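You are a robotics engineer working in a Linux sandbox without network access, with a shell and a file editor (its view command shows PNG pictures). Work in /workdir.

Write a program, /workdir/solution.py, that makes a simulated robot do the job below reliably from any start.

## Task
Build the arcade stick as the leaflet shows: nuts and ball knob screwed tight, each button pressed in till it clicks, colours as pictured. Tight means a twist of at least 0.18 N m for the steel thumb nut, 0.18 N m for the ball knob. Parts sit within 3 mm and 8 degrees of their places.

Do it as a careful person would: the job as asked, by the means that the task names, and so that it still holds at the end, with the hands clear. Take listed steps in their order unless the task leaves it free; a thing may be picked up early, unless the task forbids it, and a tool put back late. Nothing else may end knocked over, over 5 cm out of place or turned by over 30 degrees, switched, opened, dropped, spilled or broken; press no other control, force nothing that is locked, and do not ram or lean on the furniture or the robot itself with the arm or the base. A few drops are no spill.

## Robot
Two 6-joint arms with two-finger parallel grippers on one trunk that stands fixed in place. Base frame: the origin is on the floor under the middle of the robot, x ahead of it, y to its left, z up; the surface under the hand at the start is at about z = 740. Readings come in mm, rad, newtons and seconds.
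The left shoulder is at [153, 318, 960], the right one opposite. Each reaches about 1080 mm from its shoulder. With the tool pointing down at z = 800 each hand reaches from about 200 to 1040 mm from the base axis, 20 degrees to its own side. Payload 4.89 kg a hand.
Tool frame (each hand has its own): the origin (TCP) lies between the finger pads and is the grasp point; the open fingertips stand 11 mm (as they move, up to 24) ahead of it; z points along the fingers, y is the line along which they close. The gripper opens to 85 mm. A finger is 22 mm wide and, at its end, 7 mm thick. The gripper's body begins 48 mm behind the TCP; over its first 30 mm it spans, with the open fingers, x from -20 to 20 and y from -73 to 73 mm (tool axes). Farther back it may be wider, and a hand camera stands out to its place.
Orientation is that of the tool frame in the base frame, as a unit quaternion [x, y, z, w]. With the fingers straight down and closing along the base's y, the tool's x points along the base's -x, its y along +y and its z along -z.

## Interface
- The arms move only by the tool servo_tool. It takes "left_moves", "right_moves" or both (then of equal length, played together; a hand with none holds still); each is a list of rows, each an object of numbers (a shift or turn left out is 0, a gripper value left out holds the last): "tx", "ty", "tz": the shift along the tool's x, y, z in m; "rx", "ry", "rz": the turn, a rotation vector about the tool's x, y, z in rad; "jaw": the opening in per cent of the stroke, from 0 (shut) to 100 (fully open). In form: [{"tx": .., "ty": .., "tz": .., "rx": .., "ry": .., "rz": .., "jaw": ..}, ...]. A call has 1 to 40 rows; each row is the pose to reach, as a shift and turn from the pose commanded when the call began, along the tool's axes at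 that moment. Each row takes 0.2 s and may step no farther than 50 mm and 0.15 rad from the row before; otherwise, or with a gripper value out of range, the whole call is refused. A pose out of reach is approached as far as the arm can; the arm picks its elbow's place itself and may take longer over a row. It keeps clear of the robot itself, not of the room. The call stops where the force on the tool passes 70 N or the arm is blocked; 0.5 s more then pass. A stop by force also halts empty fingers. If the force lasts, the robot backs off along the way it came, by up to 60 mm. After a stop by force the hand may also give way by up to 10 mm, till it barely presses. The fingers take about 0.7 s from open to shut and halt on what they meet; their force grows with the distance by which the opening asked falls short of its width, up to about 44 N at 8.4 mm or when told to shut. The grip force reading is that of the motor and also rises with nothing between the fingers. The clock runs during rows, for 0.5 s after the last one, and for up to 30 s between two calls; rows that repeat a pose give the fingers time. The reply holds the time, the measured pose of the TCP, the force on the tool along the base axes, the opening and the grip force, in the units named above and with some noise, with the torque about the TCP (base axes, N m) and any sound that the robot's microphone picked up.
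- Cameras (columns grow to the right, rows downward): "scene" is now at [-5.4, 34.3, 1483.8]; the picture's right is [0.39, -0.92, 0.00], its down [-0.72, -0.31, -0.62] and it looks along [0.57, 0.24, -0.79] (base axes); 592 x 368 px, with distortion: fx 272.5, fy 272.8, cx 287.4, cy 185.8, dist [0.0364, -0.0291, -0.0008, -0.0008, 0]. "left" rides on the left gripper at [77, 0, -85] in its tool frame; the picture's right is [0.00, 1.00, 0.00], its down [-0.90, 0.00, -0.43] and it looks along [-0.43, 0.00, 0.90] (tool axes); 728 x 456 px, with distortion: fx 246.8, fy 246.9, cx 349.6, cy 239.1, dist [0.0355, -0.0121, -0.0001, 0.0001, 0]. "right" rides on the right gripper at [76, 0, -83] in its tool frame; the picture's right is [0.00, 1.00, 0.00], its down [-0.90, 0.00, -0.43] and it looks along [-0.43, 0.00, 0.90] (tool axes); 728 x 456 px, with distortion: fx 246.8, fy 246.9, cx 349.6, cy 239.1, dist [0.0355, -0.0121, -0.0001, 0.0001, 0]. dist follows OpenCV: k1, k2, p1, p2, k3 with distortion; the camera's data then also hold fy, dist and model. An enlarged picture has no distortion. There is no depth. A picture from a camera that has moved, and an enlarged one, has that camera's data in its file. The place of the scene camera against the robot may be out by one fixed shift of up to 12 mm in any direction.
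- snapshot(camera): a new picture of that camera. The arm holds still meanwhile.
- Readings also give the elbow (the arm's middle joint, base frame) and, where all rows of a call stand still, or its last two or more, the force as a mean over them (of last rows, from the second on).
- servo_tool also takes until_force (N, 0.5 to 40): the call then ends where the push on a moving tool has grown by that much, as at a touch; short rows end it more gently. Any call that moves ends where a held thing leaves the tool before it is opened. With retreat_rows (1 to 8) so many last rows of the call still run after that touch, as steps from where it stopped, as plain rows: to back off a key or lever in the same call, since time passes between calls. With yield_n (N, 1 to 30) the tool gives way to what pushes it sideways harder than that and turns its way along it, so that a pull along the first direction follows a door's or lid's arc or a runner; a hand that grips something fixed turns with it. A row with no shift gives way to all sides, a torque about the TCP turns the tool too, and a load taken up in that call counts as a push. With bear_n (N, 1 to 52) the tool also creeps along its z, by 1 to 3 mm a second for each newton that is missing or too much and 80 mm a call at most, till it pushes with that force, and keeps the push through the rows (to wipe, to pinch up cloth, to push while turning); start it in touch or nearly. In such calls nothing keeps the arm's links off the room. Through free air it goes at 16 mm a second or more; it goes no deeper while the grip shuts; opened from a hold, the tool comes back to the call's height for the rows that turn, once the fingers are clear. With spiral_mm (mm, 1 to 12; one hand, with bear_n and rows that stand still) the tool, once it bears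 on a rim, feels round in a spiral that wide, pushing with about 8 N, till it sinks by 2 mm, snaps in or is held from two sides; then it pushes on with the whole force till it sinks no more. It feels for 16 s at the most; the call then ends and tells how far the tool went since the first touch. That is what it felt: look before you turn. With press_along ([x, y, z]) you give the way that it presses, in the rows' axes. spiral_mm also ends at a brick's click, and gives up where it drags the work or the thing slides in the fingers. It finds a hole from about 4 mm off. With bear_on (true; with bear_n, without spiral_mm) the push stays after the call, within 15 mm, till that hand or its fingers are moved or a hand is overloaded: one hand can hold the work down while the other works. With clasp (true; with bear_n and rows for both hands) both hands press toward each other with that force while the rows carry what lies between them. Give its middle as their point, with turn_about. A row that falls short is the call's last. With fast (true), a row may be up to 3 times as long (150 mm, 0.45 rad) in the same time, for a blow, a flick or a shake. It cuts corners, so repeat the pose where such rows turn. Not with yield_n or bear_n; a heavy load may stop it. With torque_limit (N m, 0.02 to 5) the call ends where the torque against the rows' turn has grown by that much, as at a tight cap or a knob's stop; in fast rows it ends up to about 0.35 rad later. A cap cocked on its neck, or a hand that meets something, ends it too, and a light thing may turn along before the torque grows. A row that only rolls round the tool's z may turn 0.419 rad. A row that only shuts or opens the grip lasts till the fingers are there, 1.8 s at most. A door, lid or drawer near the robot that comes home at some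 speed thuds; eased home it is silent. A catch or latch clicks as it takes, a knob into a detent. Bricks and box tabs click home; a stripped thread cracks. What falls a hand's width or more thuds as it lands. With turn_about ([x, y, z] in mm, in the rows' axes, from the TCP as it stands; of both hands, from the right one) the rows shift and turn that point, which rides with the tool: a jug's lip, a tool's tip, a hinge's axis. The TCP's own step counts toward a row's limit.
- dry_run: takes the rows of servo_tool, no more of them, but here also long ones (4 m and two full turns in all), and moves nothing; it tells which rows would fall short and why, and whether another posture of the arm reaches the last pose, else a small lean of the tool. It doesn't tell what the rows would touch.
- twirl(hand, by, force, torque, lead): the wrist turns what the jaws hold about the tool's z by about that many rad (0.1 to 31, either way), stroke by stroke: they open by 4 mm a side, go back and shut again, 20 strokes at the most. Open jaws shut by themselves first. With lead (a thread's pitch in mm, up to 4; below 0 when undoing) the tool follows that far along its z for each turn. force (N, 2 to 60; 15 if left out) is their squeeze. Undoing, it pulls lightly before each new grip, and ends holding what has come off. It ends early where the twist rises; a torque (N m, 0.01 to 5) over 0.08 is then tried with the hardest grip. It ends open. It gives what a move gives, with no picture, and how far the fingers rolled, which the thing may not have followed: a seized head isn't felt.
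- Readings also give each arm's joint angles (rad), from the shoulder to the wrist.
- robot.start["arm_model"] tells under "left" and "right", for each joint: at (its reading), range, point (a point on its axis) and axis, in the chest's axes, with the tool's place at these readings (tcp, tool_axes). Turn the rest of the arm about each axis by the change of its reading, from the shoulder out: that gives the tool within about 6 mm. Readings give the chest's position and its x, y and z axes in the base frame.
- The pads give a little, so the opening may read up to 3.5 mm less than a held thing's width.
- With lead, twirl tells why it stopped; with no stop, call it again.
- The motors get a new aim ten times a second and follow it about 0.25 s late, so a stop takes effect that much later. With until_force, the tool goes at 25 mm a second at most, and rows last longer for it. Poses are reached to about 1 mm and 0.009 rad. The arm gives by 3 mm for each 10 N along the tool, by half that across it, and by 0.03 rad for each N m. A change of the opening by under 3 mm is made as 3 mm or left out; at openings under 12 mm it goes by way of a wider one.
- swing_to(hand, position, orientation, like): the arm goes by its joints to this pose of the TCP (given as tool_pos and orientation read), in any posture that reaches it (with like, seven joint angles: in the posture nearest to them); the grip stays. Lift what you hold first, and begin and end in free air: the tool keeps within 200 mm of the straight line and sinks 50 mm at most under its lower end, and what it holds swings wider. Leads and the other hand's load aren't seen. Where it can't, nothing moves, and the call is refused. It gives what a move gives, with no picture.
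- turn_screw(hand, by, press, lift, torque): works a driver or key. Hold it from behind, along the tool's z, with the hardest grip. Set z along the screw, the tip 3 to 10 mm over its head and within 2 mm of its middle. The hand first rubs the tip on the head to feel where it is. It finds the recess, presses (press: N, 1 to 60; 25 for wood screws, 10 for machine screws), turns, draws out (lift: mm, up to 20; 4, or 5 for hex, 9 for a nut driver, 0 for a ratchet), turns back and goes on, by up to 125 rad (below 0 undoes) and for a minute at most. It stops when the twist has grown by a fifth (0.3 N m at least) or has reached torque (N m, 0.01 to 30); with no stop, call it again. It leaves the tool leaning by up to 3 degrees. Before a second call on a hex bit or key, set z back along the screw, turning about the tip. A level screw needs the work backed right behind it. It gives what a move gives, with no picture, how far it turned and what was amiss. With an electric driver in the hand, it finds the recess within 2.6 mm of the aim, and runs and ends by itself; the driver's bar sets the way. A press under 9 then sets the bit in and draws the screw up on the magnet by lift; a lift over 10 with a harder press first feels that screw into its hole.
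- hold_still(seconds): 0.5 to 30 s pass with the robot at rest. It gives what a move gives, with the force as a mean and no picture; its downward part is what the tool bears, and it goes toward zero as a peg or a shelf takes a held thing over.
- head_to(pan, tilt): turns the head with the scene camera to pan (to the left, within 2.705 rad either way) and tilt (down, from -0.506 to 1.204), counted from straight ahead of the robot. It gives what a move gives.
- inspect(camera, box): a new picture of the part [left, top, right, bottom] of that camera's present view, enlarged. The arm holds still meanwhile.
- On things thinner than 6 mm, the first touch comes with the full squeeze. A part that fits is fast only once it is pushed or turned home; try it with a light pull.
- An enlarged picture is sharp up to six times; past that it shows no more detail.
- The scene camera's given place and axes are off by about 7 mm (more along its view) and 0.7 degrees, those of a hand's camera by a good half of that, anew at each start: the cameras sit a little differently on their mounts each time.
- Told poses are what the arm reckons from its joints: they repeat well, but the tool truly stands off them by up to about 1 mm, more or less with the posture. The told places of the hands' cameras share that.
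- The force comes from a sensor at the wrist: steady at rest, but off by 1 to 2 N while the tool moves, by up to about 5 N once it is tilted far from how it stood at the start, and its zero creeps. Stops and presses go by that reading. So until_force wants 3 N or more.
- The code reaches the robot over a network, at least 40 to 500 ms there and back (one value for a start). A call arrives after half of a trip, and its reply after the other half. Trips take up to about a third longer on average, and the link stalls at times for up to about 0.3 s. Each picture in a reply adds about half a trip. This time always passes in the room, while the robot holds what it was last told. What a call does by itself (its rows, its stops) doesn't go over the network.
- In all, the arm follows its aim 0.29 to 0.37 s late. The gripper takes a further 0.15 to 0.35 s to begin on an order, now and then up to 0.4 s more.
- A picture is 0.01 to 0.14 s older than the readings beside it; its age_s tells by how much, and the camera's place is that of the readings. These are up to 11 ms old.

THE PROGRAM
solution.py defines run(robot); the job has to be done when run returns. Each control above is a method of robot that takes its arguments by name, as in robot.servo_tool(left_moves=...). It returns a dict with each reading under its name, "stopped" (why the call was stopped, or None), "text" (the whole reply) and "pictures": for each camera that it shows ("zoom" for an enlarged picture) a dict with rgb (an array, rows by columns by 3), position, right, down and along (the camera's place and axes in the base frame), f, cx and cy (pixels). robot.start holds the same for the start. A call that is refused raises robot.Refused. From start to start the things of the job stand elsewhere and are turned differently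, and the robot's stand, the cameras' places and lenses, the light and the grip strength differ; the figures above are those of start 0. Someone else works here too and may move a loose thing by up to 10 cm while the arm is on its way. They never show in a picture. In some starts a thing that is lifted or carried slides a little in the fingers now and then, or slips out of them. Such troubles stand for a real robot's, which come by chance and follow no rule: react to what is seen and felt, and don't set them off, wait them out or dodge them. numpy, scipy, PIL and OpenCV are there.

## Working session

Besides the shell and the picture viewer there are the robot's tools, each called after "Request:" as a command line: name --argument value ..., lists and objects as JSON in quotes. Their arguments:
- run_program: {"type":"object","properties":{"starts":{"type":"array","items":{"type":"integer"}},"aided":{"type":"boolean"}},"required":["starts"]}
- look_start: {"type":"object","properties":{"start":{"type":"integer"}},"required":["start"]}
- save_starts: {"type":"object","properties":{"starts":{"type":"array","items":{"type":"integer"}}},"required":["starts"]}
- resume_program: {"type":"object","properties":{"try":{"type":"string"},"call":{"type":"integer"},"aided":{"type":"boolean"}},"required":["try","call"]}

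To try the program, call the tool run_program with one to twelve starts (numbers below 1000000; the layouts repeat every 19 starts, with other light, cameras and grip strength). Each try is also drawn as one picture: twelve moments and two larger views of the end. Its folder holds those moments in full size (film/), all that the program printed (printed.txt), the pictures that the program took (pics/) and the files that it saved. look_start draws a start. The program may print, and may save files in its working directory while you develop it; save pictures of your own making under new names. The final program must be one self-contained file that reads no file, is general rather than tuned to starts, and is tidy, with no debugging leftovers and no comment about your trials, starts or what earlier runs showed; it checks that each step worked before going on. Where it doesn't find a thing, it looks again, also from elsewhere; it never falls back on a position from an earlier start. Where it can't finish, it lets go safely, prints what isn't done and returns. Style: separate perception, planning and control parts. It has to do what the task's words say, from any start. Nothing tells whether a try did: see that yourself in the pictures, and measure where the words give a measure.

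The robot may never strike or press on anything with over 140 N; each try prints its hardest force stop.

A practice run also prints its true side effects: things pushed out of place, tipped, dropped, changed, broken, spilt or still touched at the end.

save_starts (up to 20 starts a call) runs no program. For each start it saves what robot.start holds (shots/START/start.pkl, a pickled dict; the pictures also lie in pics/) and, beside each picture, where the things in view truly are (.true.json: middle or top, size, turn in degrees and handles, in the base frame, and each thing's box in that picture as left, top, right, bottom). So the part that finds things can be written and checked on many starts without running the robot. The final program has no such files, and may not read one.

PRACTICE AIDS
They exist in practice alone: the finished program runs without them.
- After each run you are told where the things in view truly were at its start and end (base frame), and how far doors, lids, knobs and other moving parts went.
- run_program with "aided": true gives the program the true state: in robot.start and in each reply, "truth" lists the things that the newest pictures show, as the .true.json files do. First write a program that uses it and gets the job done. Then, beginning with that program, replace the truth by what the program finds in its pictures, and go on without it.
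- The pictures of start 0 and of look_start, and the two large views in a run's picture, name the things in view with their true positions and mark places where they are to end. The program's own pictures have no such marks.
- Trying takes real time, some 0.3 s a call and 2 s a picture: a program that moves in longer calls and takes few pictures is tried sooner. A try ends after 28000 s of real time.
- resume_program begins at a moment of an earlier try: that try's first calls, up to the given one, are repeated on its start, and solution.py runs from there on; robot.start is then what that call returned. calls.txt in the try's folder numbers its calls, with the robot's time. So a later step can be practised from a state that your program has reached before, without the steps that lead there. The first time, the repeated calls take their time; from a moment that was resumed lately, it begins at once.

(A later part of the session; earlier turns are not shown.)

```bash
cd /workdir && cat src/26_parts.py
```

```text
# ======================================================================================================================
# Perception: finding the parts and telling how they lie
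# ======================================================================================================================

HUES = {"red": lambda r, g, b: (r > 1.9 * g) & (r > 1.7 * b),
        "yellow": lambda r, g, b: (g > 1.9 * b) & (r > 0.8 * g) & (r < 1.7 * g),
        "green": lambda r, g, b: (g > 1.4 * r) & (g > 1.2 * b),
        "blue": lambda r, g, b: (b > 1.62 * g) & (b > 2.2 * r)}
GOOD_MATCH, FAIR_MATCH = 0.75, 0.45


def lying(tilts, count=12, spins=(0,)):
    return [turn(UP * a * 2 * np.pi / count) @ turn(EY * tilt * DEG) @ turn(UP * spin * DEG)
            for tilt in tilts for a in range(count if tilt % 180 else 1) for spin in spins]


def stable_tilts(kind):
    """The tilts in degrees at which a part rests on level ground."""
    return {LEVER: (0, 36, 95), NUT: (0, 90, 180), SLEEVE: (0, 90), WASHER: (0,), BALL: (0,)}.get(kind, (0, 84, 180))


def attitudes(kind):
    """The ways a part may lie: the usual ones, and the others."""
    if kind is LEVER:
        return lying([0], spins=range(0, 180, 5)), lying([20, 36], 36, (0, 90)) + lying([95], 24, (0, 90))
    leaning = {NUT: [25, 55, 125], SLEEVE: [30, 60], WASHER: [20, 40], BALL: []}.get(kind, [22, 45, 65, 125])
    return lying([0]), lying(stable_tilts(kind)[1:], 24) + lying(leaning)


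def resting(shape, rotation, ground, view, pixel):
    """The pose of a shape that lies on level ground with its middle at that pixel."""
    height = ground - ((shape.hull - shape.middle) @ rotation[2]).min()
    return pose(view.on_level(pixel, height) - rotation @ shape.middle, rotation)


def settle(kind, frame, views, reaches=(2, 1.2, 0.7), sink=0.4):
    """Fits a part that lies on the table to the pictures. One that stands on end keeps its attitude."""
    shape = kind.shape
    if abs(frame[2, 2]) > 0.9999:
        return fit(shape, frame, views, reaches, (5, 5, sink), (1e-3, 1e-3, 0.1 if kind is LEVER else 1e-3))
    ground = apply(frame, shape.hull)[:, 2].min()
    for stage in (reaches[:2], reaches[1:]):
        frame = resting(shape, frame[:3, :3], ground, views[0], views[0].project(apply(frame, shape.middle)))
        frame = fit(shape, frame, views, stage, (5, 5, 2 * sink), (0.2, 0.2, 0.2))
    return frame


def sharp_edges(view):
    """The pixels that lie on sharp edges, and the way each edge runs. The soft edges of shadows are left out."""
    image, tensors = np.sqrt(view.rgb.astype(np.float32) + 8), []
    for blur in (1.1, 3.3):
        gx, gy = (cv2.Sobel(cv2.GaussianBlur(image, (0, 0), blur), cv2.CV_32F, dx, 1 - dx, scale=1 / 8) for dx in (1, 0))
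        tensors.append(((gx * gx).sum(2), (gx * gy).sum(2), (gy * gy).sum(2)))
    (xx, xy, yy), coarse = tensors
    across, slope = 0.5 * np.arctan2(2 * xy, xx - yy), np.hypot(xx - yy, 2 * xy) ** 0.5
    sharpness = (slope - np.sqrt(coarse[0] + coarse[2])) / (np.median(np.sqrt(xx + yy)) + 0.02)
    ridges = cv2.Canny(*(np.clip(3000 * slope * part(across), -3e4, 3e4).astype(np.int16) for part in (np.cos, np.sin)), 1, 2, L2gradient=True)
    _, chains = cv2.connectedComponents(((ridges > 0) & (sharpness > 2.0)).astype(np.uint8))
    rows, columns = np.nonzero(np.isin(chains, chains[sharpness > 3.5]) & (chains > 0))
    return np.stack([columns, rows], 1), np.stack([-np.sin(across[rows, columns]), np.cos(across[rows, columns])], 1)


def agreement(pixels, ways, other_pixels, other_ways, slack, gap):
    """For each bit of a curve, from 0 to 1, how well it lies on another curve whose bits are up to gap apart."""
    if len(other_pixels) == 0:
        return np.zeros(len(pixels))
    features = [np.column_stack([p, 4 * w[:, 0] * w[:, 1], 2 * (w[:, 0] ** 2 - w[:, 1] ** 2)]) for p, w in ((pixels, ways), (other_pixels, other_ways))]
    nearest = cKDTree(features[1]).query(features[0])[1]
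    offset, way = pixels - other_pixels[nearest], other_ways[nearest]
    aside = offset[:, 0] * way[:, 1] - offset[:, 1] * way[:, 0]
    return np.exp(-0.5 * (aside / slack) ** 2) * (abs((offset * way).sum(1)) < gap) * (abs((ways * way).sum(1)) > 0.82)


class Finder:
    """Explains the edges and colours of one picture by parts."""

    LEVEL, CELL, BINS, SPAN = 770.0, 0.8, 8, 330.0
    SINK, LEAST_WHITE, kinds = 0.4, 0.9, KINDS

    def __init__(self, view, room):
        self.view, self.room = view, room
        r, g, b = np.moveaxis(cv2.GaussianBlur(view.rgb.astype(np.float32), (0, 0), 1.2) + 4, -1, 0)
        self.hues = {name: test(r, g, b) for name, test in HUES.items()}
        self.light = (r + g + b) / 3
        self.free = self.open_ground()
        self.origin = view.on_level(view.size / 2, self.LEVEL)[:2] - self.SPAN
        self.pixels, self.ways = sharp_edges(view)
        self.keep(self.within(self.free))
        known = self.known_edges()
        self.background = self.pixels[known], self.ways[known]
        self.keep(~known)
        self.closeness = None

    def within(self, mask):
        return mask[self.pixels[:, 1], self.pixels[:, 0]]

    def keep(self, chosen):
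        self.pixels, self.ways = self.pixels[chosen], self.ways[chosen]

    def showing(self, z, wanted):
        """The pixels that show the wanted points of a level plane, from near by or steeply enough."""
        view = self.view
        points = view.on_level(np.stack(np.meshgrid(*(np.arange(1.5, size, 4) for size in view.size)), -1), z)
        shown = wanted(points) & (norm(points - view.eye) < max(400, 2.5 * (view.eye[2] - z)))
        shown &= view.shows(points.reshape(-1, 3), -5).reshape(shown.shape)
        return cv2.erode(cv2.resize(shown.astype(np.uint8), tuple(view.size), interpolation=cv2.INTER_NEAREST), np.ones((5, 5), np.uint8)) > 0

    def open_ground(self):
        """The pixels that show the mat or the board."""
        view, room = self.view, self.room
        free = self.showing(TABLE_Z, lambda points: box_distance(room.on_board(points)[..., :2], *MAT) < 32)
        free &= ~view.silhouette([room.leaflet_points()], 3)
        for shape, frame in room.case_solids():
            free &= ~view.covered_by(shape, frame, 2.5)
        return free

    def known_edges(self):
        """Which edges are those of the board, of the shadow at its foot, and of the table's rim."""
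        found = np.zeros(len(self.pixels), bool)
        to_board = inverse(fit(BOARD, self.room.board, [self.view], (5, 3), (2, 2, 0.05), (1e-3, 1e-3, 0.004)))
        for z in (BOARD_Z, BOARD_Z - 4, BOARD_Z - 8, TABLE_Z):
            local, ahead = (apply(to_board, self.view.on_level(p, z))[:, :2] for p in (self.pixels, self.pixels + self.ways))
            outside, near = box_distance(local, *BOARD.box[:, :2]), abs(abs(local) - BOARD.box[1, :2]) < 7
            square = abs(unit(ahead - local)) < 0.3
            found |= (outside > -2.5) & (outside < (6 if z == TABLE_Z else 2.5)) & (near & square).any(1)
        return found | (((local < MAT[0] + 4) | (local > MAT[1] - 4)) & square).any(1)

    def cells(self, points):
        """Where the eye's rays through these points meet the finder's grid."""
        ray = points - self.view.eye
        return ((self.view.eye + ray * (self.LEVEL - self.view.eye[2]) / ray[..., 2:])[..., :2] - self.origin) / self.CELL

    def bins(self, start, end):
        return np.round(np.arctan2(*(end - start).T[::-1]) * self.BINS / np.pi).astype(int) % self.BINS

    def closeness_maps(self):
        """For each direction, how close each cell of the grid lies to an edge that runs that way."""
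        cells, ahead = (self.cells(self.view.on_level(p, self.LEVEL)) for p in (self.pixels, self.pixels + self.ways))
        bins, (x, y), size = self.bins(cells, ahead), np.round(cells).astype(int).T, int(2 * self.SPAN / self.CELL)
        maps = np.zeros((self.BINS, size, size), np.float32)
        steps = [(np.exp(-0.5 * (np.hypot(i, j) * self.CELL / 1.2) ** 2) * weight, i, j, aside)
                 for i in range(-3, 4) for j in range(-3, 4) for aside, weight in ((0, 1), (-1, 0.7), (1, 0.7))]
        for value, i, j, aside in sorted(steps):
            maps[(bins + aside) % self.BINS, np.clip(x + i, 0, size - 1), np.clip(y + j, 0, size - 1)] = value
        return maps

    def slide(self, shape, frame, reach):
        """Slides a shape over the table to where its outline meets most edges. Gives the share that does, and the pose."""
        points, tangents = (part[::1 + len(part) // 90] for part in whole_outline(shape, frame, self.view))
        cells, span, step = self.cells(points), int(reach / self.CELL), 1 + int(reach > 25)
        bins, corner = self.bins(cells, self.cells(points + tangents)), np.round(cells).astype(int) - span
        inside = ((corner >= 0) & (corner + 2 * span < self.closeness.shape[1])).all(1)
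        if not inside.any():
            return 0.0, frame
        windows = np.lib.stride_tricks.sliding_window_view(self.closeness, (2 * span + 1,) * 2, (1, 2))[..., ::step, ::step]
        shares = windows[bins[inside], corner[inside, 0], corner[inside, 1]].sum(0) / len(points)
        best = np.unravel_index(shares.argmax(), shares.shape)
        scale = (apply(frame, shape.middle)[2] - self.view.eye[2]) / (self.LEVEL - self.view.eye[2])
        return float(shares[best]), shifted(frame, np.append((np.array(best) * step - span) * self.CELL * scale, 0))

    def grounds(self, kind, pixel, reach):
        """The heights at which a part seen at this pixel may stand."""
        edge = box_distance(self.room.on_board(self.view.on_level(pixel, BOARD_Z + 10))[:2], *BOARD.box[:, :2])
        levels = [BOARD_Z] * bool(edge < reach + 12) + [TABLE_Z] * bool(edge > -reach - 12)
        return levels + [BOARD_Z + STAND_TOP] * (kind is WASHER and BOARD_Z in levels)

    def judge(self, kind, frame):
        """The part in that pose, with the share of its outline that shows as edges and the length of edge that it explains."""
        view, thing = self.view, Thing(kind, frame)
        points, tangents = visible_outline(kind.shape, frame, view)
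        pixels, scale = view.project(points), view.pixel_size(thing.middle)
        ways, slack = unit(view.project(points + 0.1 * tangents) - pixels), max(0.65 / scale, 1.2)
        shown = self.free[pixels[:, 1].astype(int), pixels[:, 0].astype(int)] & (agreement(pixels, ways, *self.background, 2, 2.5) < 0.5)
        if shown.sum() > max(10, 0.5 * len(points)):
            near = (abs(self.pixels - pixels.mean(0)) < np.ptp(pixels, axis=0)).all(1)
            edges = self.pixels[near], self.ways[near]
            thing.score = float(agreement(pixels[shown], ways[shown], *edges, slack, 2.5).mean())
            thing.evidence = thing.score * scale * float(agreement(*edges, pixels, ways, slack, 1 + 2.2 / scale).sum())
        return thing

    def likelihood(self, thing):
        """A weight for the way a part lies: it leans only where there is something to lean on."""
        if thing.tilt < DEG or thing.kind is BALL:
            return 0.8 if thing.kind is WASHER and thing.frame[2, 3] < BOARD_Z + STAND_TOP / 2 else 1.0
        if min(abs(thing.tilt / DEG - tilt) for tilt in stable_tilts(thing.kind)) < 8:
            return 0.85 if thing.tilt < 150 * DEG else 0.75
        step = abs(box_distance(self.room.on_board(thing.middle)[:2], *BOARD.box[:, :2]))
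        return 0.75 if min(step, CASE.distance(apply(inverse(self.room.case), thing.middle))) < thing.kind.shape.radius + 8 else 0.55

    def rests(self, thing):
        """Whether a part shows well enough, and neither floats nor is sunk into the board."""
        gap = self.room.ground_distance(thing.hull).min()
        return self.view.shows(thing.hull).mean() > 0.7 and -3 < gap < 3 + STAND_TOP * (thing.kind is WASHER)

    def looks_right(self, thing):
        """Whether a part lies in a way that it can, and has the colour of its kind."""
        shape, view = thing.kind.shape, self.view
        covered = view.covered_by(shape, thing.frame)
        if (covered & self.free).sum() <= 0.6 * covered.sum() or not self.rests(thing):
            return False
        shares = {colour: mask[covered & self.free].mean() for colour, mask in self.hues.items()}
        if thing.kind.colour in HUES:
            return shares[thing.kind.colour] >= max(0.2, *shares.values())
        around = view.covered_by(shape, thing.frame, 12) & ~view.covered_by(shape, thing.frame, 3)
        contrast = np.median(self.light[covered]) / np.median(self.light[around])
        return max(shares.values()) < 0.25 and {"white": contrast > self.LEAST_WHITE, "black": contrast < 1.5}.get(thing.kind.colour, True)

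    def explain(self, kinds, pixel, extent, length):
        """The part that best explains a patch of edges with this middle, extent and length, or None."""
        found = []
        for unusual in (0, 1):
            for kind in kinds:
                if kind is LEVER and unusual and extent < 70:
                    continue
                reach = float(np.clip(abs(extent / 2 - kind.shape.radius) + kind.shape.radius / 4 + 6, 10, 70))
                tries = [self.slide(kind.shape, resting(kind.shape, rotation, ground, self.view, pixel), reach)
                         for rotation in attitudes(kind)[unusual] for ground in self.grounds(kind, pixel, reach)]
                for share, frame in sorted(tries, key=lambda item: -item[0])[:6 if unusual else 3]:
                    if share > 0.28:
                        frame = settle(kind, self.slide(kind.shape, frame, 4)[1], [self.view], (3, 2, 1.2, 0.7)[kind is not LEVER:])
                        thing = self.judge(kind, frame)
                        thing.evidence *= self.likelihood(thing)
                        if thing.score > FAIR_MATCH and thing.evidence > 2.2 * kind.shape.radius and self.looks_right(thing):
                            found.append(thing)
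            found.sort(key=lambda thing: -thing.evidence)
            if found and found[0].score > GOOD_MATCH and found[0].evidence > 0.55 * length:
                break
        return found[0] if found else None

    def patches(self):
        """The clusters of edges that are big enough for a part, the biggest first: their edges, middle and extent."""
        mask = np.zeros(self.free.shape, np.uint8)
        mask[self.pixels[:, 1], self.pixels[:, 0]] = 1
        labels = cv2.connectedComponents(cv2.dilate(mask, np.ones((7, 7), np.uint8)))[1]
        labels = self.within(labels)
        counts = np.bincount(labels)
        for label in np.argsort(-counts)[:(counts > 30).sum()]:
            pixels = self.pixels[labels == label].astype(np.float32)
            middle, radius = cv2.minEnclosingCircle(pixels)
            scale = self.view.pixel_size(self.view.on_level(np.array(middle), self.LEVEL))
            if min(cv2.minAreaRect(pixels)[1]) * scale > 11.5 and len(pixels) * scale > 40:
                yield labels == label, np.array(middle), 2 * radius * scale

    def suspects(self, patch, extent):
        """The kinds whose size and colour fit a patch of edges."""
        inside = cv2.fillConvexPoly(np.zeros(self.free.shape, np.uint8), cv2.convexHull(self.pixels[patch].astype(np.int32)), 1) > 0
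        shares = {colour: mask[inside & self.free].mean() for colour, mask in self.hues.items()}
        plain = sum(shares.values()) < 0.35 or extent > 62
        return [kind for kind in self.kinds if extent > min(kind.shape.radius, 20) and (shares[kind.colour] > 0.04 if kind.colour in HUES else plain)]

    def parts(self, near=None, within=0.0):
        """The parts that the picture shows, and what else stands there; if asked, only those near a point."""
        things, others, rest = [], [], copy.copy(self)
        rest.closeness = rest.closeness_maps()
        while True:
            patch, pixel, extent = next(rest.patches(), (None, None, None))
            if patch is None:
                return things + [other for other in others if all(thing.distance(other.middle) > 20 for thing in things)]
            point, thing = self.view.on_level(pixel, self.LEVEL - 8), None
            length = patch.sum() * self.view.pixel_size(point)
            wanted = near is None or norm((point - near)[:2]) < within + extent / 2
            if wanted:
                thing = rest.explain(rest.suspects(patch, extent), pixel, extent, length)
            covered = thing and self.view.covered_by(thing.kind.shape, thing.frame, 2.5)
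            if thing and rest.within(covered)[patch].any():
                things.append(self.rated(thing))
                rest.free = rest.free & ~covered
                rest.keep(~rest.within(covered))
                rest.closeness = rest.closeness_maps()
                continue
            if wanted and 18 < extent < 70 and length > 2.2 * extent and box_distance(self.room.on_board(point)[:2], *MAT) < 0:
                others.append(Thing(UNKNOWN, resting(UNKNOWN.shape, np.eye(3), float(self.room.ground(point)), self.view, pixel)))
            rest.keep(~patch)

    def shown_share(self, thing):
        covered = self.view.covered_by(thing.kind.shape, thing.frame)
        return (covered & self.free).sum() / max(covered.sum(), 1) * self.view.shows(thing.hull).mean()

    def rated(self, thing):
        """The part with the trust it deserves, and for a ball the way its hole faces."""
        if thing.kind is BALL:
            thing.frame = with_hole(thing.frame, [self.view])
        thing.trust = thing.score * self.likelihood(thing) ** 0.5 * self.shown_share(thing) - 0.3 * self.view.pixel_size(thing.middle) + 0.15
        return thing

    def shows_nothing_at(self, thing):
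        edges = self.within(self.view.covered_by(thing.kind.shape, thing.frame, 2)).sum() * self.view.pixel_size(thing.middle)
        return self.shown_share(thing) > 0.8 and edges < 2.2 * thing.kind.shape.radius

    def overlap(self, a, b):
        """Whether two sightings claim the same bit of the picture or of the table."""
        if any(one.distance(other.middle) < 3 or one.distance(other.hull).min() < -4 for one, other in ((a, b), (b, a))):
            return True
        masks = [self.view.covered_by(thing.kind.shape, thing.frame) for thing in (a, b)]
        return norm(a.middle - b.middle) < 90 and (masks[0] & masks[1]).sum() > 0.5 * max(min(mask.sum() for mask in masks), 50)

    def revised(self, known, **where):
        """A list of sightings, brought up to date by this picture."""
        known = [thing for thing in known if thing.kind is STAND or not self.shows_nothing_at(thing)]
        for thing in self.parts(**where):
            rivals = [other for other in known if norm(thing.middle - other.middle) < 90 and self.overlap(thing, other)]
            stands = [other for other in rivals if other.kind is STAND]
            if (thing.kind is WASHER or not stands) and all(thing.trust > other.trust - 0.12 for other in rivals):
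                known = [other for other in known if other not in rivals or other in stands] + [thing]
        return known


class PanelFinder(Finder):
    """Looks for a part of one kind that lies on the panel or is caught in one of its holes."""

    SINK, LEAST_WHITE = 3.0, 0.7

    def __init__(self, view, room, kind):
        self.kinds, self.LEVEL = (kind,), room.case[2, 3] + 15
        super().__init__(view, room)

    def open_ground(self):
        to_case = inverse(self.room.case)
        free = self.showing(self.LEVEL, lambda points: box_distance(apply(to_case, points)[..., :2], *CASE.box[:, :2]) < 20)
        for shape, frame in self.room.case_solids():
            if shape not in (CASE, LEVER.shape):
                free &= ~self.view.covered_by(shape, frame, 1.5)
        return free

    def known_edges(self):
        """Which edges are those of the panel, of its holes and of the lever unit."""
        view, case = self.view, self.room.case
        solids = [(CASE, case), (CASE, along(case, -3))] + [solid for solid in self.room.case_solids() if solid[0] is LEVER.shape]
        points, tangents = joined([whole_outline(shape, frame, view) for shape, frame in solids])
        pixels, scale = view.project(points), view.pixel_size(case[:3, 3])
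        return agreement(self.pixels, self.ways, pixels, unit(view.project(points + 0.1 * tangents) - pixels), 0.8 / scale, 5 / scale) > 0.4

    def grounds(self, kind, pixel, reach):
        point = apply(inverse(self.room.case), self.view.on_level(pixel, self.LEVEL))
        return [apply(self.room.case, [*point[:2], z])[2] for z in ((2, -7, -18) if kind in BUTTONS + (LEVER,) else (2, -6))]

    def rests(self, thing):
        return self.room.on_panel(thing.middle) and apply(inverse(self.room.case), thing.hull)[:, 2].min() < 12

    def parts(self, **where):
        return [thing for thing in super().parts(**where) if thing.kind is not UNKNOWN]


def with_hole(frame, views):
    """The pose of a ball, turned so that its hole lies where a picture shows it."""
    shape, sightings = BALL.shape, []
    centre = apply(frame, shape.middle)
    for view in views:
        scale = view.pixel_size(centre)
        disc = lambda mm: cv2.getStructuringElement(cv2.MORPH_ELLIPSE, (int(mm / scale) | 1,) * 2)
        red, green, blue = np.moveaxis(cv2.GaussianBlur(view.rgb.astype(np.float32), (0, 0), 0.8) + 4, -1, 0)
        shown = np.argwhere((view.covered_by(shape, frame) & (red > 1.4 * np.maximum(green, blue))).T).astype(np.int32)
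        if len(shown) < 3:
            continue
        inside = cv2.erode(cv2.fillConvexPoly(np.zeros(red.shape, np.uint8), cv2.convexHull(shown), 1), disc(2.5)) > 0
        matt = cv2.morphologyEx(red, cv2.MORPH_OPEN, disc(1.5)) * inside
        around = cv2.morphologyEx(np.where(inside, matt, cv2.dilate(matt, disc(3))), cv2.MORPH_CLOSE, disc(8))
        dark = (red < 0.75 * np.minimum(around, cv2.medianBlur(view.rgb[..., 0].copy(), int(11 / scale) | 1) + 4.0)) & inside
        _, _, stats, middles = cv2.connectedComponentsWithStats(dark.astype(np.uint8))
        sightings += [(area * scale ** 2, view, middle) for area, middle in zip(stats[1:, 4], middles[1:]) if 4 < area * scale ** 2 < 45]
    if not sightings:
        return frame
    _, view, pixel = max(sightings, key=lambda sighting: sighting[0])
    ray = view.ray(pixel)
    aside = view.eye + ray * (ray @ (centre - view.eye)) - centre
    foot = aside - ray * np.sqrt(max(shape.middle[2] ** 2 - aside @ aside, 0))
    return resting(shape, turn(swing(UP, -unit(foot))), apply(frame, shape.hull)[:, 2].min(), view, view.project(centre))


def fit_in_fingers(load, view):
    """A held part as the picture shows it. It may have slid or swung between the pads, but not across them."""
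    shape, results = load.kind.shape, []
    spin = 0.1 if load.kind is LEVER else 1e-3
    for x, z, pitch in ((0, 0, 0), (0, 4, 0), (0, 8, 0), (4, 0, 0), (-4, 0, 0), (0, 2, 0.2), (0, 2, -0.2)):
        guess = view.tool @ shifted(turned_about(load.frame, EY * pitch, UP * fingertip(view.opening)), [x, 0, z])
        frame = fit(shape, guess, [view], (3, 2, 1.2, 0.7, 0.5), (2, 0.3, 1.5), (0.01, 1e-3 if load.kind is BALL else 0.1, spin), view.tool[:3, :3])
        results.append(Thing(load.kind, inverse(view.tool) @ frame, support_of(shape, frame, [view])))
    return max(results, key=lambda result: result.score - 0.03 * norm(result.middle - load.middle))


def sits(place, case, view):
    """Whether a picture shows a part in its place: on its seat or, where it has yet to be made fast, a little over it."""
    shape, rises = place.kind.shape, (0, 3, 6) if place.kind in THREADED else (0, 2) if place.kind in BUTTONS else (0,)
    frames = [fit(shape, along(case @ place.frame, rise), [view], (1.5, 1, 0.7), (0.4, 0.4, 0.5), (0.005, 0.005, 0.02), case[:3, :3]) for rise in rises]
    shown = len(visible_outline(shape, frames[0], view)[0]) > 20
    return shown and max(support_of(shape, frame, [view]) for frame in frames) > (0.25 if place.kind is NUT else 0.38)


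def confirm(thing, finders):
    """The part as two pictures together show it, or None where they do not agree."""
    first, second = finders
    kind, views, results, pixel = thing.kind, [first.view, second.view], [], first.view.project(thing.middle)
    guesses = [thing] + [other for other in second.parts(near=thing.middle, within=12) if other.kind not in (UNKNOWN, BALL) and second.overlap(thing, other)]
    guesses += [Thing(kind, resting(kind.shape, rotation, ground, first.view, pixel)) for ground in first.grounds(kind, pixel, 0)
                for rotation in lying([tilt for tilt in stable_tilts(kind) if tilt % 180 == 0 and kind not in (LEVER, BALL)])]
    for guess in guesses:
        frame = fit(guess.kind.shape, guess.frame, views, (5, 3), (5, 5, first.SINK), (1e-3, 1e-3, 1e-3))
        frame = settle(guess.kind, frame, views, sink=first.SINK)
        verdicts = [finder.judge(guess.kind, frame) for finder in finders]
        result = Thing(guess.kind, frame, np.mean([v.score for v in verdicts]), sum(v.evidence for v in verdicts), thing.trust)
        if result.score > FAIR_MATCH and min(v.score for v in verdicts) > 0.33 and first.looks_right(result):
            results.append(result)
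    return max(results, key=lambda result: result.evidence * first.likelihood(result) ** 0.5, default=None)
```

```bash
cd /workdir && cat src/30_plan.py
```

```text
# ======================================================================================================================
# Planning: what the arm can reach, what is in its way, and the poses to look, take and put from
# ======================================================================================================================

DOWN = np.diag([-1.0, 1.0, -1.0])
CAMERA = np.array([77.0, 0, -85])
LOOK = np.array([-np.sin(8 * DEG), 0, np.cos(8 * DEG)])
APPROACH, RELEASE, STEEPEST = 50.0, 6.0, 62 * DEG


def tool_axes(yaw, lean=np.zeros(3)):
    """Fingers down, the camera on the side away from yaw, and then leant by a rotation vector."""
    return turn(lean) @ turn(UP * yaw) @ DOWN


def yaw_and_lean(tool):
    lean = swing(-UP, tool[:3, 2])
    return yaw_of(turn(-lean) @ tool[:3, :3] @ DOWN), lean


def leg(start, goal, long_way=False, step=45.0, turn_step=0.125):
    """Evenly spaced poses from just after start up to goal."""
    (yaw0, lean0), (yaw1, lean1) = yaw_and_lean(start), yaw_and_lean(goal)
    spin = wrapped(yaw1 - yaw0)
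    spin -= long_way * np.sign(spin) * 2 * np.pi
    shift = goal[:3, 3] - start[:3, 3]
    count = int(max(1, np.ceil(norm(shift) / step), np.ceil((abs(spin) + norm(lean1 - lean0)) / turn_step)))
    return [pose(start[:3, 3] + shift * s, tool_axes(yaw0 + spin * s, lean0 + (lean1 - lean0) * s)) for s in np.arange(1, count + 1) / count]


@lru_cache(maxsize=200)
def hand_points(opening):
    """Points on the hand in the tool frame, and the room that each of them needs."""
    fingers = np.vstack([box_surface(low, high, 6 if i < 4 else 10) for i, (low, high) in enumerate(finger_boxes(opening))])
    bulk = np.vstack([box_surface(low, high, 20) for low, high in (
        ((-20, -73, -100), (20, 73, -42)), ((-55, -17, -120), (-30, 17, -83)), ((30, -15, -115), (97, 15, -83)))])
    return np.vstack([fingers, bulk]), np.concatenate([np.zeros(len(fingers)), np.full(len(bulk), 5.0)])


@lru_cache(maxsize=None)
def ways_to_hold(kind, hold, put_tilt):
    """The ways the pads can hold a part and still put it down at that tilt or, with None, fit it.

    For each attitude of the part in the fingers: the prices of the spots on the pads, and the part's poses in the tool frame.
    """
    tip, (points, needs), ways = fingertip(hold.width), hand_points(hold.width), []
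    side = UP * np.linspace(-hold.span, hold.span, 7)[:, None]
    if hold.endwise:
        attitudes = [(turn(EX * 90 * DEG), 0.0)] * (put_tilt == side_tilt(kind))
    elif put_tilt is None:
        attitudes = [(DOWN, 0.0)]
    else:
        attitudes = [(turn(EY * pitch * DEG) @ DOWN, (pitch - np.copysign(put_tilt, pitch)) * DEG) for pitch in range(-180, 181, 10)]
    for rotation, lean in (attitude for attitude in attitudes if abs(attitude[1]) < STEEPEST):
        up, spots = turn(EY * lean) @ -UP, []
        for share, aside in ((share, aside) for share in np.linspace(1, -0.2, 7) for aside in (range(-8, 9, 2) if rotation[0, 2] else (0,))):
            contact = np.array([aside, 0, tip - share * hold.depth])
            frame = pose(contact - rotation[:, 2] * hold.height, rotation)
            x, _, z = (contact + side @ rotation.T).T
            inset = np.sort(np.clip(np.minimum(11 - abs(x), tip - z), 0, 4.5))[-3:].mean()
            footroom = 9 if put_tilt is None else (points @ up - needs).min() - (apply(frame, kind.shape.hull) @ up).min()
            if inset > 1.1 and footroom > 0.25:
                price = 0.5 * (4.5 - inset) + 0.3 * (1 - share) + 0.03 * abs(aside) + 0.4 * max(1 - footroom / 2, 0)
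                spots.append((price + 3 * (1 - np.cos(lean)) + 0.5 * hold.endwise, frame))
        if spots:
            ways.append([np.array(column) for column in zip(*spots)])
    return ways


def side_tilt(kind):
    """The tilt in degrees at which a part lies on its side."""
    return next((tilt for tilt in stable_tilts(kind) if 80 < tilt < 100), 90)


def better_tilts(thing):
    """The tilts to put a part down at, in groups from the most to the least helpful. From near them it tips into place by itself."""
    kind, tilt = thing.kind, thing.tilt / DEG
    on_side = (side_tilt(kind),) + (104,) * (tilt > 115 and kind is not BALL)
    return [(0, 15)] * (tilt < 125) + [on_side] * (tilt > 40 and kind is not WASHER) + [(180,)] * (tilt > 170)


class Kinematics:
    """An arm whose shoulder turns about the vertical and carries a plane two-link chain with an offset wrist."""

    ELBOW_RANGE, TWIST_LIMIT = (0.25, 2.83), 2.97
    RADII = np.array([40, 44, 46, 48, 46, 46, 52, 48, 52, 50, 48, 48, 48, 50, 52, 70, 70]) + 12.0

    def __init__(self, model, chest):
        points, axes = np.array(model["point"]) + chest, np.array(model["axis"])
        self.shoulder = points[0]
        self.upper_offset, self.fore_offset, self.hand_offset = (points[[1, 4, 5]] - self.shoulder) @ axes[1]
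        self.upper, self.fore = norm(np.cross(points[3] - points[1], axes[1])), norm(points[4] - points[3])
        self.link = (points[6] - points[5]) @ axes[5]
        self.hand = (np.array(model["tcp"]) + chest - points[5]) @ -axes[6]

    def solve(self, tools, margin=0.0):
        """For each tool pose: whether it is in reach, the last joint's angle, and the centres of spheres that cover the arm."""
        tcp, x, y, z = (tools[:, :3, i] for i in (3, 0, 1, 2))
        hub = tcp - self.hand * z
        out = hub - self.shoulder
        bearing = np.arctan2(out[:, 1], out[:, 0]) - np.arcsin(np.clip(self.hand_offset / norm(out[:, :2]), -1, 1))
        ahead = np.stack([np.cos(bearing), np.sin(bearing), 0 * bearing], 1)
        side = np.cross(UP, ahead)
        link = unit(np.cross(z, side))
        inner = hub - self.link * link
        reach, rise = ((inner - self.shoulder) * ahead).sum(1), inner[:, 2] - self.shoulder[2]
        bend = np.arccos(np.clip((reach ** 2 + rise ** 2 - self.upper ** 2 - self.fore ** 2) / (2 * self.upper * self.fore), -1, 1))
        lift = np.arctan2(reach, rise) - np.arctan2(self.fore * np.sin(bend), self.upper + self.fore * np.cos(bend))
        twist = np.arctan2(-(y * link).sum(1), -(x * link).sum(1))
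        elbow = self.shoulder + self.upper * (np.sin(lift)[:, None] * ahead + np.cos(lift)[:, None] * UP) + self.fore_offset * side
        wrist = inner + (self.fore_offset - self.hand_offset) * side
        forearm = [wrist + (elbow - wrist) * share for share in (0.15, 0.3, 0.45, 0.6, 0.8)]
        centres = np.stack([tcp - z * back for back in (115, 150, 190, 242, 280)]
                           + [(hub + inner) / 2, inner, (inner + wrist) / 2, wrist, wrist + 25 * side] + forearm
                           + [elbow, elbow + (self.upper_offset - self.fore_offset) * side], 1)
        ends = np.stack([tcp + 85 * x - 99 * z, tcp - 60 * z, tcp], 1)
        folded = (norm(ends[:, :, None] - centres[:, None, 8:]) - self.RADII[8:] < np.array([[20], [60], [40]]) + 60 * margin).any((1, 2))
        folded |= (bend > self.ELBOW_RANGE[1] - margin) | (norm((tcp - self.shoulder)[:, :2]) < 245 + 100 * margin)
        reached = ((bend > self.ELBOW_RANGE[0] + margin) & (abs(twist) < self.TWIST_LIMIT - margin)
                   & (reach > 50 + 200 * margin) & (abs((z * side).sum(1)) < 0.94 - margin / 2) & (z[:, 2] < -0.25) & ~folded)
        return reached, twist, centres


class Room:
    """What stands on and around the table. The fixed things are measured from the middle of the board."""

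    WALL_AHEAD, WALL_LEFT = 380.0, 580.0
    SILL, CLUTTER, LIP = ((330, -410, 810), (500, 320, 870)), ((-400, -1500, 700), (400, -570, 800)), ((-412, -1500, 700), (-396, 600, 755))
    LEAFLET_FOOT, LEAFLET_DEPTH, LEAFLET_TOP = (172.0, 0, -7.5), 165.0, 262.0
    GROUND_GIVE = 1.5

    def __init__(self, board, case):
        self.board, self.case = board, case
        self.leaflet, self.leaflet_doubt = board @ pose(self.LEAFLET_FOOT), np.array([25.0, 100.0])
        self.loose, self.fitted = [], []

    def on_board(self, points):
        """The points as measured from the middle of the board, with their true heights."""
        return apply(inverse(self.board), points) + UP * self.board[2, 3]

    def ground(self, points):
        local = self.on_board(points)
        return np.where((abs(local[..., :2]) < BOARD.box[1, :2]).all(-1), BOARD_Z, TABLE_Z)

    def on_panel(self, point):
        local = apply(inverse(self.case), point)
        return bool(box_distance(local[:2], *CASE.box[:, :2]) < 4 and local[2] > -15)

    def ground_distance(self, points):
        return np.minimum(points[..., 2] - TABLE_Z, box_distance(apply(inverse(self.board), points), BOARD.box[0] - 50 * UP, BOARD.box[1]))

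    def leaflet_distance(self, points):
        x, y, z = np.moveaxis(apply(inverse(self.leaflet), points), -1, 0)
        face = (x + self.leaflet_doubt[0]) * SHEET_ON_FOOT[0, 2] + z * SHEET_ON_FOOT[2, 2]
        return np.max([face, abs(y) - SHEET.box[1, 1] - self.leaflet_doubt[1], z - self.LEAFLET_TOP], 0)

    def leaflet_points(self):
        """Points that fill the space of the leaflet and its prop."""
        slope = SHEET_ON_FOOT[0, 0] / SHEET_ON_FOOT[2, 0]
        return apply(self.leaflet, [(x, y, z) for z in np.linspace(-5, self.LEAFLET_TOP, 12) for x in (slope * z, self.LEAFLET_DEPTH)
                                    for y in np.linspace(-1, 1, 9) * SHEET.box[1, 1]])

    def case_solids(self):
        return ([(CASE, self.case)] + [(STUD, self.case @ pose((*stud, 0))) for stud in STUDS]
                + [(place.kind.shape, self.case @ place.frame) for place in self.fitted])

    def distance(self, points, ignore=None, horizon=30.0, ground=True):
        """How far each point is from the nearest solid, up to a horizon."""
        flat = points.reshape(-1, 3)
        local = self.on_board(flat)
        gaps = np.min([self.leaflet_distance(flat), self.WALL_AHEAD - local[:, 0], self.WALL_LEFT - local[:, 1]]
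                      + [box_distance(local, *box) for box in (self.SILL, self.CLUTTER, self.LIP)]
                      + [self.ground_distance(flat) + self.GROUND_GIVE] * ground, 0)
        low = np.flatnonzero(flat[:, 2] < self.case[2, 3] + 80 + horizon)
        for shape, frame in self.case_solids() + [(t.kind.shape, t.frame) for t in self.loose if t is not ignore]:
            near = low[norm(flat[low] - frame[:3, 3]) < np.hypot(shape.radius, shape.height) + horizon]
            if len(near):
                gaps[near] = np.minimum(gaps[near], shape.distance(apply(inverse(frame), flat[near])))
        return np.minimum(gaps, horizon).reshape(points.shape[:-1])

    def screen(self):
        """The case as something that blocks the view."""
        return self.case, CASE.box - [15 * UP, UP]

    def hides(self, points, eye):
        frame, box = self.screen()
        return behind_box(apply(inverse(frame), points), apply(inverse(frame), eye), *box)


@dataclass
class Grip:
    """A way to take a part: the tool's pose and the opening on the way there, and the tilt to put it down at if it cannot be fitted so."""
    tool: np.ndarray
    hold: Hold
    opening: float
    cost: float
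    put_tilt: float = None


class Planner:
    """Chooses poses and paths for the working arm."""

    def __init__(self, kinematics, room):
        self.kinematics, self.room, self.misses = kinematics, room, []

    def clearance(self, tools, opening, load=None, ignore=None, margin=0.12):
        """For each tool pose the least gap between the room and the arm with what it holds; minus infinity out of reach."""
        tools = np.asarray(tools)
        reached, _, centres = self.kinematics.solve(tools, margin)
        gaps = np.full(len(tools), -np.inf)
        points, needs = hand_points(opening)
        if load is not None:
            points, needs = np.vstack([points, apply(load.frame, load.kind.shape.hull)]), np.pad(needs, (0, len(load.kind.shape.hull)))
        if reached.any():
            world = points @ tools[reached, :3, :3].transpose(0, 2, 1) + tools[reached, None, :3, 3]
            gaps[reached] = np.minimum((self.room.distance(world, ignore) - needs).min(1),
                                       (self.room.distance(centres[reached], ignore, 110) - self.kinematics.RADII).min(1))
        return gaps

    def effort(self, start, tools):
        """A rough measure of the time from one pose to others, with a fine for poses like those that the hand failed to get to."""
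        tools = np.asarray(tools)
        twists = self.kinematics.solve(np.concatenate([[start], tools]))[1]
        fines = sum(2.0 * (norm(tools[:, :3, 3] - miss[:3, 3]) < 70) * ((tools[:, :3, :3] * miss[:3, :3]).sum((1, 2)) > 2.8) for miss in self.misses)
        return norm(tools[:, :3, 3] - start[:3, 3]) / 2000 + abs(twists[1:] - twists[0]) / 12 + fines

    def ways_over(self, start, goal):
        """Lists of stops that lead from start to goal, ever higher."""
        yield [start, goal]
        top, centre = max(start[2, 3], goal[2, 3]), self.kinematics.shoulder + 430 * EX
        for rise, pull in ((0, 0), (30, 0), (70, 0), (130, 0), (70, 120), (150, 120), (230, 0), (230, 200)):
            yield [start] + [shifted(end, UP * (top + rise - end[2, 3]) + pull * unit((centre - end[:3, 3]) * [1, 1, 0])) for end in (start, goal)] + [goal]

    def ways_round(self, start, goal, load):
        """Lists of stops that carry a part low around the case and in over a near edge, so that it keeps away from the open holes."""
        case, half = self.room.case, CASE.box[1, :2] + load.kind.shape.radius + 30
        first, last = (apply(inverse(case) @ end, load.middle)[:2] for end in (start, goal))
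        corners = half * np.array([(1, 1), (-1, 1), (-1, -1), (1, -1)])
        rounds = [[]] + [[corner] for corner in corners] + [[corners[i], corners[(i + way) % 4]] for i in range(4) for way in (1, -1)]
        doors = [np.where(np.arange(2) == axis, side * half, last) for axis in (0, 1) for side in (-1, 1)]
        paths = [np.array([first, *via, door]) for door in doors for via in rounds]
        paths = [path for path in paths if all(box_distance(np.linspace(a, b, 30)[3:], -half, half).min() > min(-15, box_distance(a, -half, half))
                                               for a, b in zip(path, path[1:]))]
        for path in sorted(paths, key=lambda path: norm(np.diff(path, axis=0)).sum() + 6 * norm(path[-1] - last))[:4]:
            turning = np.argmax(norm(np.diff(path, axis=0)))
            low = [pose([*apply(case, [*point, 0])[:2], start[2, 3]], (start if i < turning else goal)[:3, :3]) for i, point in enumerate(path[1:])]
            yield [start, *low, shifted(low[-1], UP * max(goal[2, 3] - start[2, 3], 0)), goal]

    def route(self, start, goal, opening, load=None):
        """Poses that lead from start to goal, as low and as straight as the room allows."""
        ends = np.clip(self.clearance([start, goal], opening, load, margin=-0.1), -8, None)
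        onto_panel = load is not None and self.room.on_panel(goal[:3, 3]) and not self.room.on_panel(start[:3, 3])
        for stops in [*(self.ways_round(start, goal, load) if onto_panel else ()), *self.ways_over(start, goal)]:
            for long_way in (False, True):
                legs = [(a, b, long_way and not np.allclose(a[:3, :3], b[:3, :3]))
                        for a, b in zip(stops, stops[1:]) if not np.allclose(a, b, atol=1e-3)] or [(start, goal, False)]
                fine = np.array([p for a, b, way in legs for p in leg(a, b, way, 20)])
                reached, twists, _ = self.kinematics.solve(np.concatenate([[start], fine]))
                if not reached[1:].all() or (abs(np.diff(twists)) > 0.6).any():
                    continue
                wanted = np.min([np.full(len(fine), 16)] + [gap + 0.2 * norm(fine[:, :3, 3] - end[:3, 3]) for gap, end in zip(ends, (start, goal))], 0)
                if (self.clearance(fine, opening, load, margin=0) > wanted - 0.5).all():
                    return [p for a, b, way in legs for p in leg(a, b, way)]
        raise Trouble("there is no clear path for the hand")

    def viewpoint(self, start, target, distance, sight=UP, yaw=None, opening=60):
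        """A tool pose whose camera sees the target from about that direction, and with about that yaw."""
        base = swing(UP, sight)
        leans = [np.zeros(3)] + [heading(a * np.pi / 4) * tilt * DEG for tilt in (13, 26, 40) for a in range(8)]
        yaws = np.arange(12) * np.pi / 6 + (yaw_and_lean(start)[0] if yaw is None else yaw)
        rotations = np.array([turn(base) @ turn(lean) for lean in leans])[:, None] @ np.array([tool_axes(y) for y in yaws])
        rotations = rotations.reshape(-1, 3, 3)
        tools = np.array([pose(target - rotation @ (CAMERA + distance * LOOK), rotation) for rotation in rotations])
        costs = np.repeat(norm(np.array(leans)), len(yaws)) * 2 + self.effort(start, tools)
        if yaw is not None:
            costs += np.tile(abs(wrapped(yaws - yaw)), len(leans))
        for batch in np.array_split(np.argsort(costs), 10):
            for tool in tools[batch][self.clearance(tools[batch], opening) > 20]:
                if not self.room.hides(target[None], apply(tool, CAMERA))[0]:
                    return tool
        raise Trouble("there is no place to look from")

    def rough_grips(self, start, thing, put_tilt, least):
        """For each way to turn the hand, the spot on the pads that best keeps the fingertips that far off what lies around."""
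        kind, axis = thing.kind, thing.frame[:3, 2]
        base = pose(thing.frame[:3, 3], turn(swing(UP, axis)) @ turn(UP * (np.arctan2(axis[1], axis[0]) if thing.tilt > DEG else yaw_of(thing.frame))))
        spins = np.array([base @ level((0, 0, 0), a * np.pi / 12) for a in range(24)])
        for hold in kind.holds[:1] if put_tilt is None else kind.holds:
            tips = np.vstack([box_surface([*low[:2], high[2] - 8], high, 11) for low, high in finger_boxes(hold.width + 4)[:2]])
            for prices, frames in ways_to_hold(kind, hold, put_tilt):
                tools = spins[:, None] @ np.linalg.inv(frames)
                tools = tools[(tools[:, 0, 2, 2] < -np.cos(STEEPEST)) & self.kinematics.solve(tools[:, 0], 0.12)[0]]
                if len(tools):
                    gaps = self.room.distance(tips @ tools[..., :3, :3].swapaxes(-1, -2) + tools[..., None, :3, 3], thing).min(-1)
                    costs = prices + 1.5 * np.maximum(1 - gaps / 7, 0) + 99 * (gaps <= least)
                    efforts = self.effort(start, tools[:, 0]) + 3 * (1 + tools[:, 0, 2, 2])
                    yield from (Grip(tools[i, j], hold, hold.width, costs[i, j] + efforts[i], put_tilt)
                                for i, j in enumerate(costs.argmin(1)) if costs[i, j] < 99)

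    def grips(self, start, thing, put_tilts):
        """The best few ways to take a part that is to be put down at one of these tilts or, with None, to be fitted."""
        found, least = [], 0.1 + Room.GROUND_GIVE * (not self.room.on_panel(thing.middle))
        options = [replace(grip, cost=grip.cost + 0.4 * rank) for rank, tilt in enumerate(put_tilts) for grip in self.rough_grips(start, thing, tilt, least)]
        for grip in sorted(options, key=lambda grip: grip.cost)[:500]:
            if len(found) >= 6 and grip.cost > sorted(other.cost for other in found)[5]:
                break
            tight = self.clearance([grip.tool], grip.hold.width + 4, ignore=thing)[0]
            if tight <= least or self.clearance([grip.tool], grip.hold.width + 4)[0] < 0:
                continue
            path = [along(grip.tool, -back) for back in (0, 10, 25, APPROACH)]
            hidden = self.room.hides(thing.middle[None] - 8 * UP * (not self.room.on_panel(thing.middle)), apply(path[-1], CAMERA))[0]
            for spare, price in ((16, 0), (8, 0.3), (4.5, 0.9)):
                gap = self.clearance(path, grip.hold.width + spare, ignore=thing).min()
                if gap > least:
                    found.append(replace(grip, opening=grip.hold.width + spare, cost=grip.cost + price + hidden + max(min(tight, 7) - gap, 0) / 5))
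                    break
        return sorted(found, key=lambda grip: grip.cost)[:6]

    def pick(self, start, thing, place):
        """How to take a part: so that it can be fitted in its place at once, or else so that it can be put down in a better way."""
        if thing.tilt < (DEG if thing.kind is BALL else 30 * DEG):
            for grip in self.grips(start, thing, [None]):
                if self.seat(grip.tool, held(thing, grip.tool), grip.hold, place) is not None:
                    return grip
        for tilts in better_tilts(thing):
            for grip in self.grips(start, thing, tilts):
                if next(self.put_poses(grip.tool, gripped(thing, grip.tool, grip.hold), grip.hold, grip.put_tilt, thing), None) is not None:
                    return grip
        raise Trouble(f"the {thing.kind.name} lies where the fingers cannot take it")

    def spots(self, kind, near, ignore):
        """Free level spots that are handy for the arm, the best first."""
        local = np.stack(np.meshgrid(np.arange(-260, 131, 20.0), np.arange(-440, 441, 20.0), [0.0]), -1).reshape(-1, 3)
        points = apply(self.room.board, local)
        points[:, 2] = self.room.ground(points)
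        gaps = self.room.distance(points + 15 * UP, ignore, 160, ground=False) - kind.shape.radius
        steps = abs(box_distance(local[:, :2], *BOARD.box[:, :2])) - min(kind.shape.radius, 32)
        reach = norm((points - self.kinematics.shoulder)[:, :2])
        costs = np.maximum(abs(reach - 560) - 110, 0) / 150 + norm(points - near) / 600 - np.minimum(gaps, 90) / 60 - np.minimum(steps, 45) / 60
        return points[[i for i in np.argsort(costs) if gaps[i] > 25 and steps[i] > 8]]

    def put_poses(self, start, load, hold, tilt, ignore=None, least=Room.GROUND_GIVE):
        """Tool poses that lay the held part on a free spot at that tilt, with that least gap to the hand, the best first."""
        rotations = np.array(lying([tilt], 12, range(0, 360, 15)))
        rotations = rotations[(rotations @ load.frame[:3, :3].T)[:, 2, 2] < -np.cos(STEEPEST + 8 * DEG)]
        for spot in self.spots(load.kind, start[:3, 3], ignore)[:60:5] if len(rotations) else ():
            tools = np.array([laid(load.kind.shape, rotation, spot) for rotation in rotations]) @ inverse(load.frame)
            gaps = np.min([self.clearance(tools, hold.width, ignore=ignore)]
                          + [self.clearance([along(tool, -back) for tool in tools], hold.width + 14, ignore=ignore) for back in (0, APPROACH)], 0)
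            order = np.argsort(self.effort(start, tools) + 3 * (1 + tools[:, 2, 2]) + np.clip(1 - gaps / 10, 0, 2))
            order = order[gaps[order] > least]
            headings = np.unique(rotations[order, :, 2].round(2) + 0.0, axis=0, return_index=True)[1]
            yield from tools[order[np.sort(headings)]]

    def is_handy(self, tool, load):
        """Whether a part that is let go from this pose can be taken on from there: on its side, it must point a way the hand can lean."""
        thing = Thing(load.kind, tool @ load.frame)
        if abs(thing.frame[2, 2]) > 0.7:
            return True
        spot = np.append(thing.middle[:2], self.room.ground(thing.middle))
        thing.frame = laid(load.kind.shape, turn(swing(UP, unit(thing.frame[:3, 2] * [1, 1, 0]))), spot)
        return any(grip.cost < 3.5 for grip in self.grips(tool, thing, (0, 15)))

    def seat(self, start, load, hold, place, keep_yaw=False):
        """The tool pose that has the held part as deep in its place as the fingers can go, or None."""
        goal = self.room.case @ place.frame
        spins = np.array([0, np.pi]) if place.kind is LEVER else yaw_of(inverse(goal) @ start @ load.frame) + np.arange(24) * np.pi / 12
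        tools = np.array([goal @ level((0, 0, 0), spin) @ inverse(load.frame) for spin in spins])
        if keep_yaw:
            tools = tools[[np.argmax(tools[:, :3, 0] @ start[:3, 0])]]
        rises = np.arange(0, place.caught - place.z - 1, 1.5)
        options = np.array([shifted(tool, goal[:3, 2] * rise) for tool in tools for rise in rises])
        above = self.clearance([shifted(tool, goal[:3, 2] * (place.entry - place.z + 25)) for tool in tools], hold.width, margin=0.12 * (not keep_yaw))
        gaps = np.minimum(self.clearance(options, hold.width + RELEASE, margin=0.12 * (not keep_yaw)), np.repeat(above, len(rises)))
        off_panel = norm(apply(inverse(self.room.case), options[:, :3, 3] + options[:, :3, 0] * CAMERA[0])[:, :2])
        costs = np.tile(rises, len(tools)) / 8 + 1.5 * np.clip(1 - gaps / 4, 0, 1) + self.effort(start, options) + off_panel / 300
        return options[np.argmin(costs + 99 * (gaps < 1))] if gaps.max() >= 1 else None

    def around(self, start, place):
        """A tool pose that has the fingers around a part in its place."""
        hold = place.kind.holds[0]
        tool = self.seat(start, Thing(place.kind, ways_to_hold(place.kind, hold, None)[0][1][0]), hold, place)
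        if tool is None:
            raise Trouble("the fingers cannot get to its place")
        return tool


def laid(shape, rotation, spot):
    """The pose of a shape that lies on level ground with its middle over that spot."""
    return pose(spot - rotation @ shape.middle - UP * ((shape.hull - shape.middle) @ rotation[2]).min(), rotation)


def held(thing, tool):
    """A part as it sits in the fingers."""
    return Thing(thing.kind, inverse(tool) @ thing.frame)


def gripped(thing, tool, hold):
    """A part as it sits in the fingers once the pads have centred and squared it."""
    frame = held(thing, tool).frame
    contact = apply(frame, UP * hold.height)
    if thing.kind is not BALL:
        frame = turned_about(frame, swing(frame[:3, 2], frame[:3, 2] * ([0, 1, 0] if hold.endwise else [1, 0, 1])), contact)
    return Thing(thing.kind, shifted(frame, -contact[1] * EY))
```

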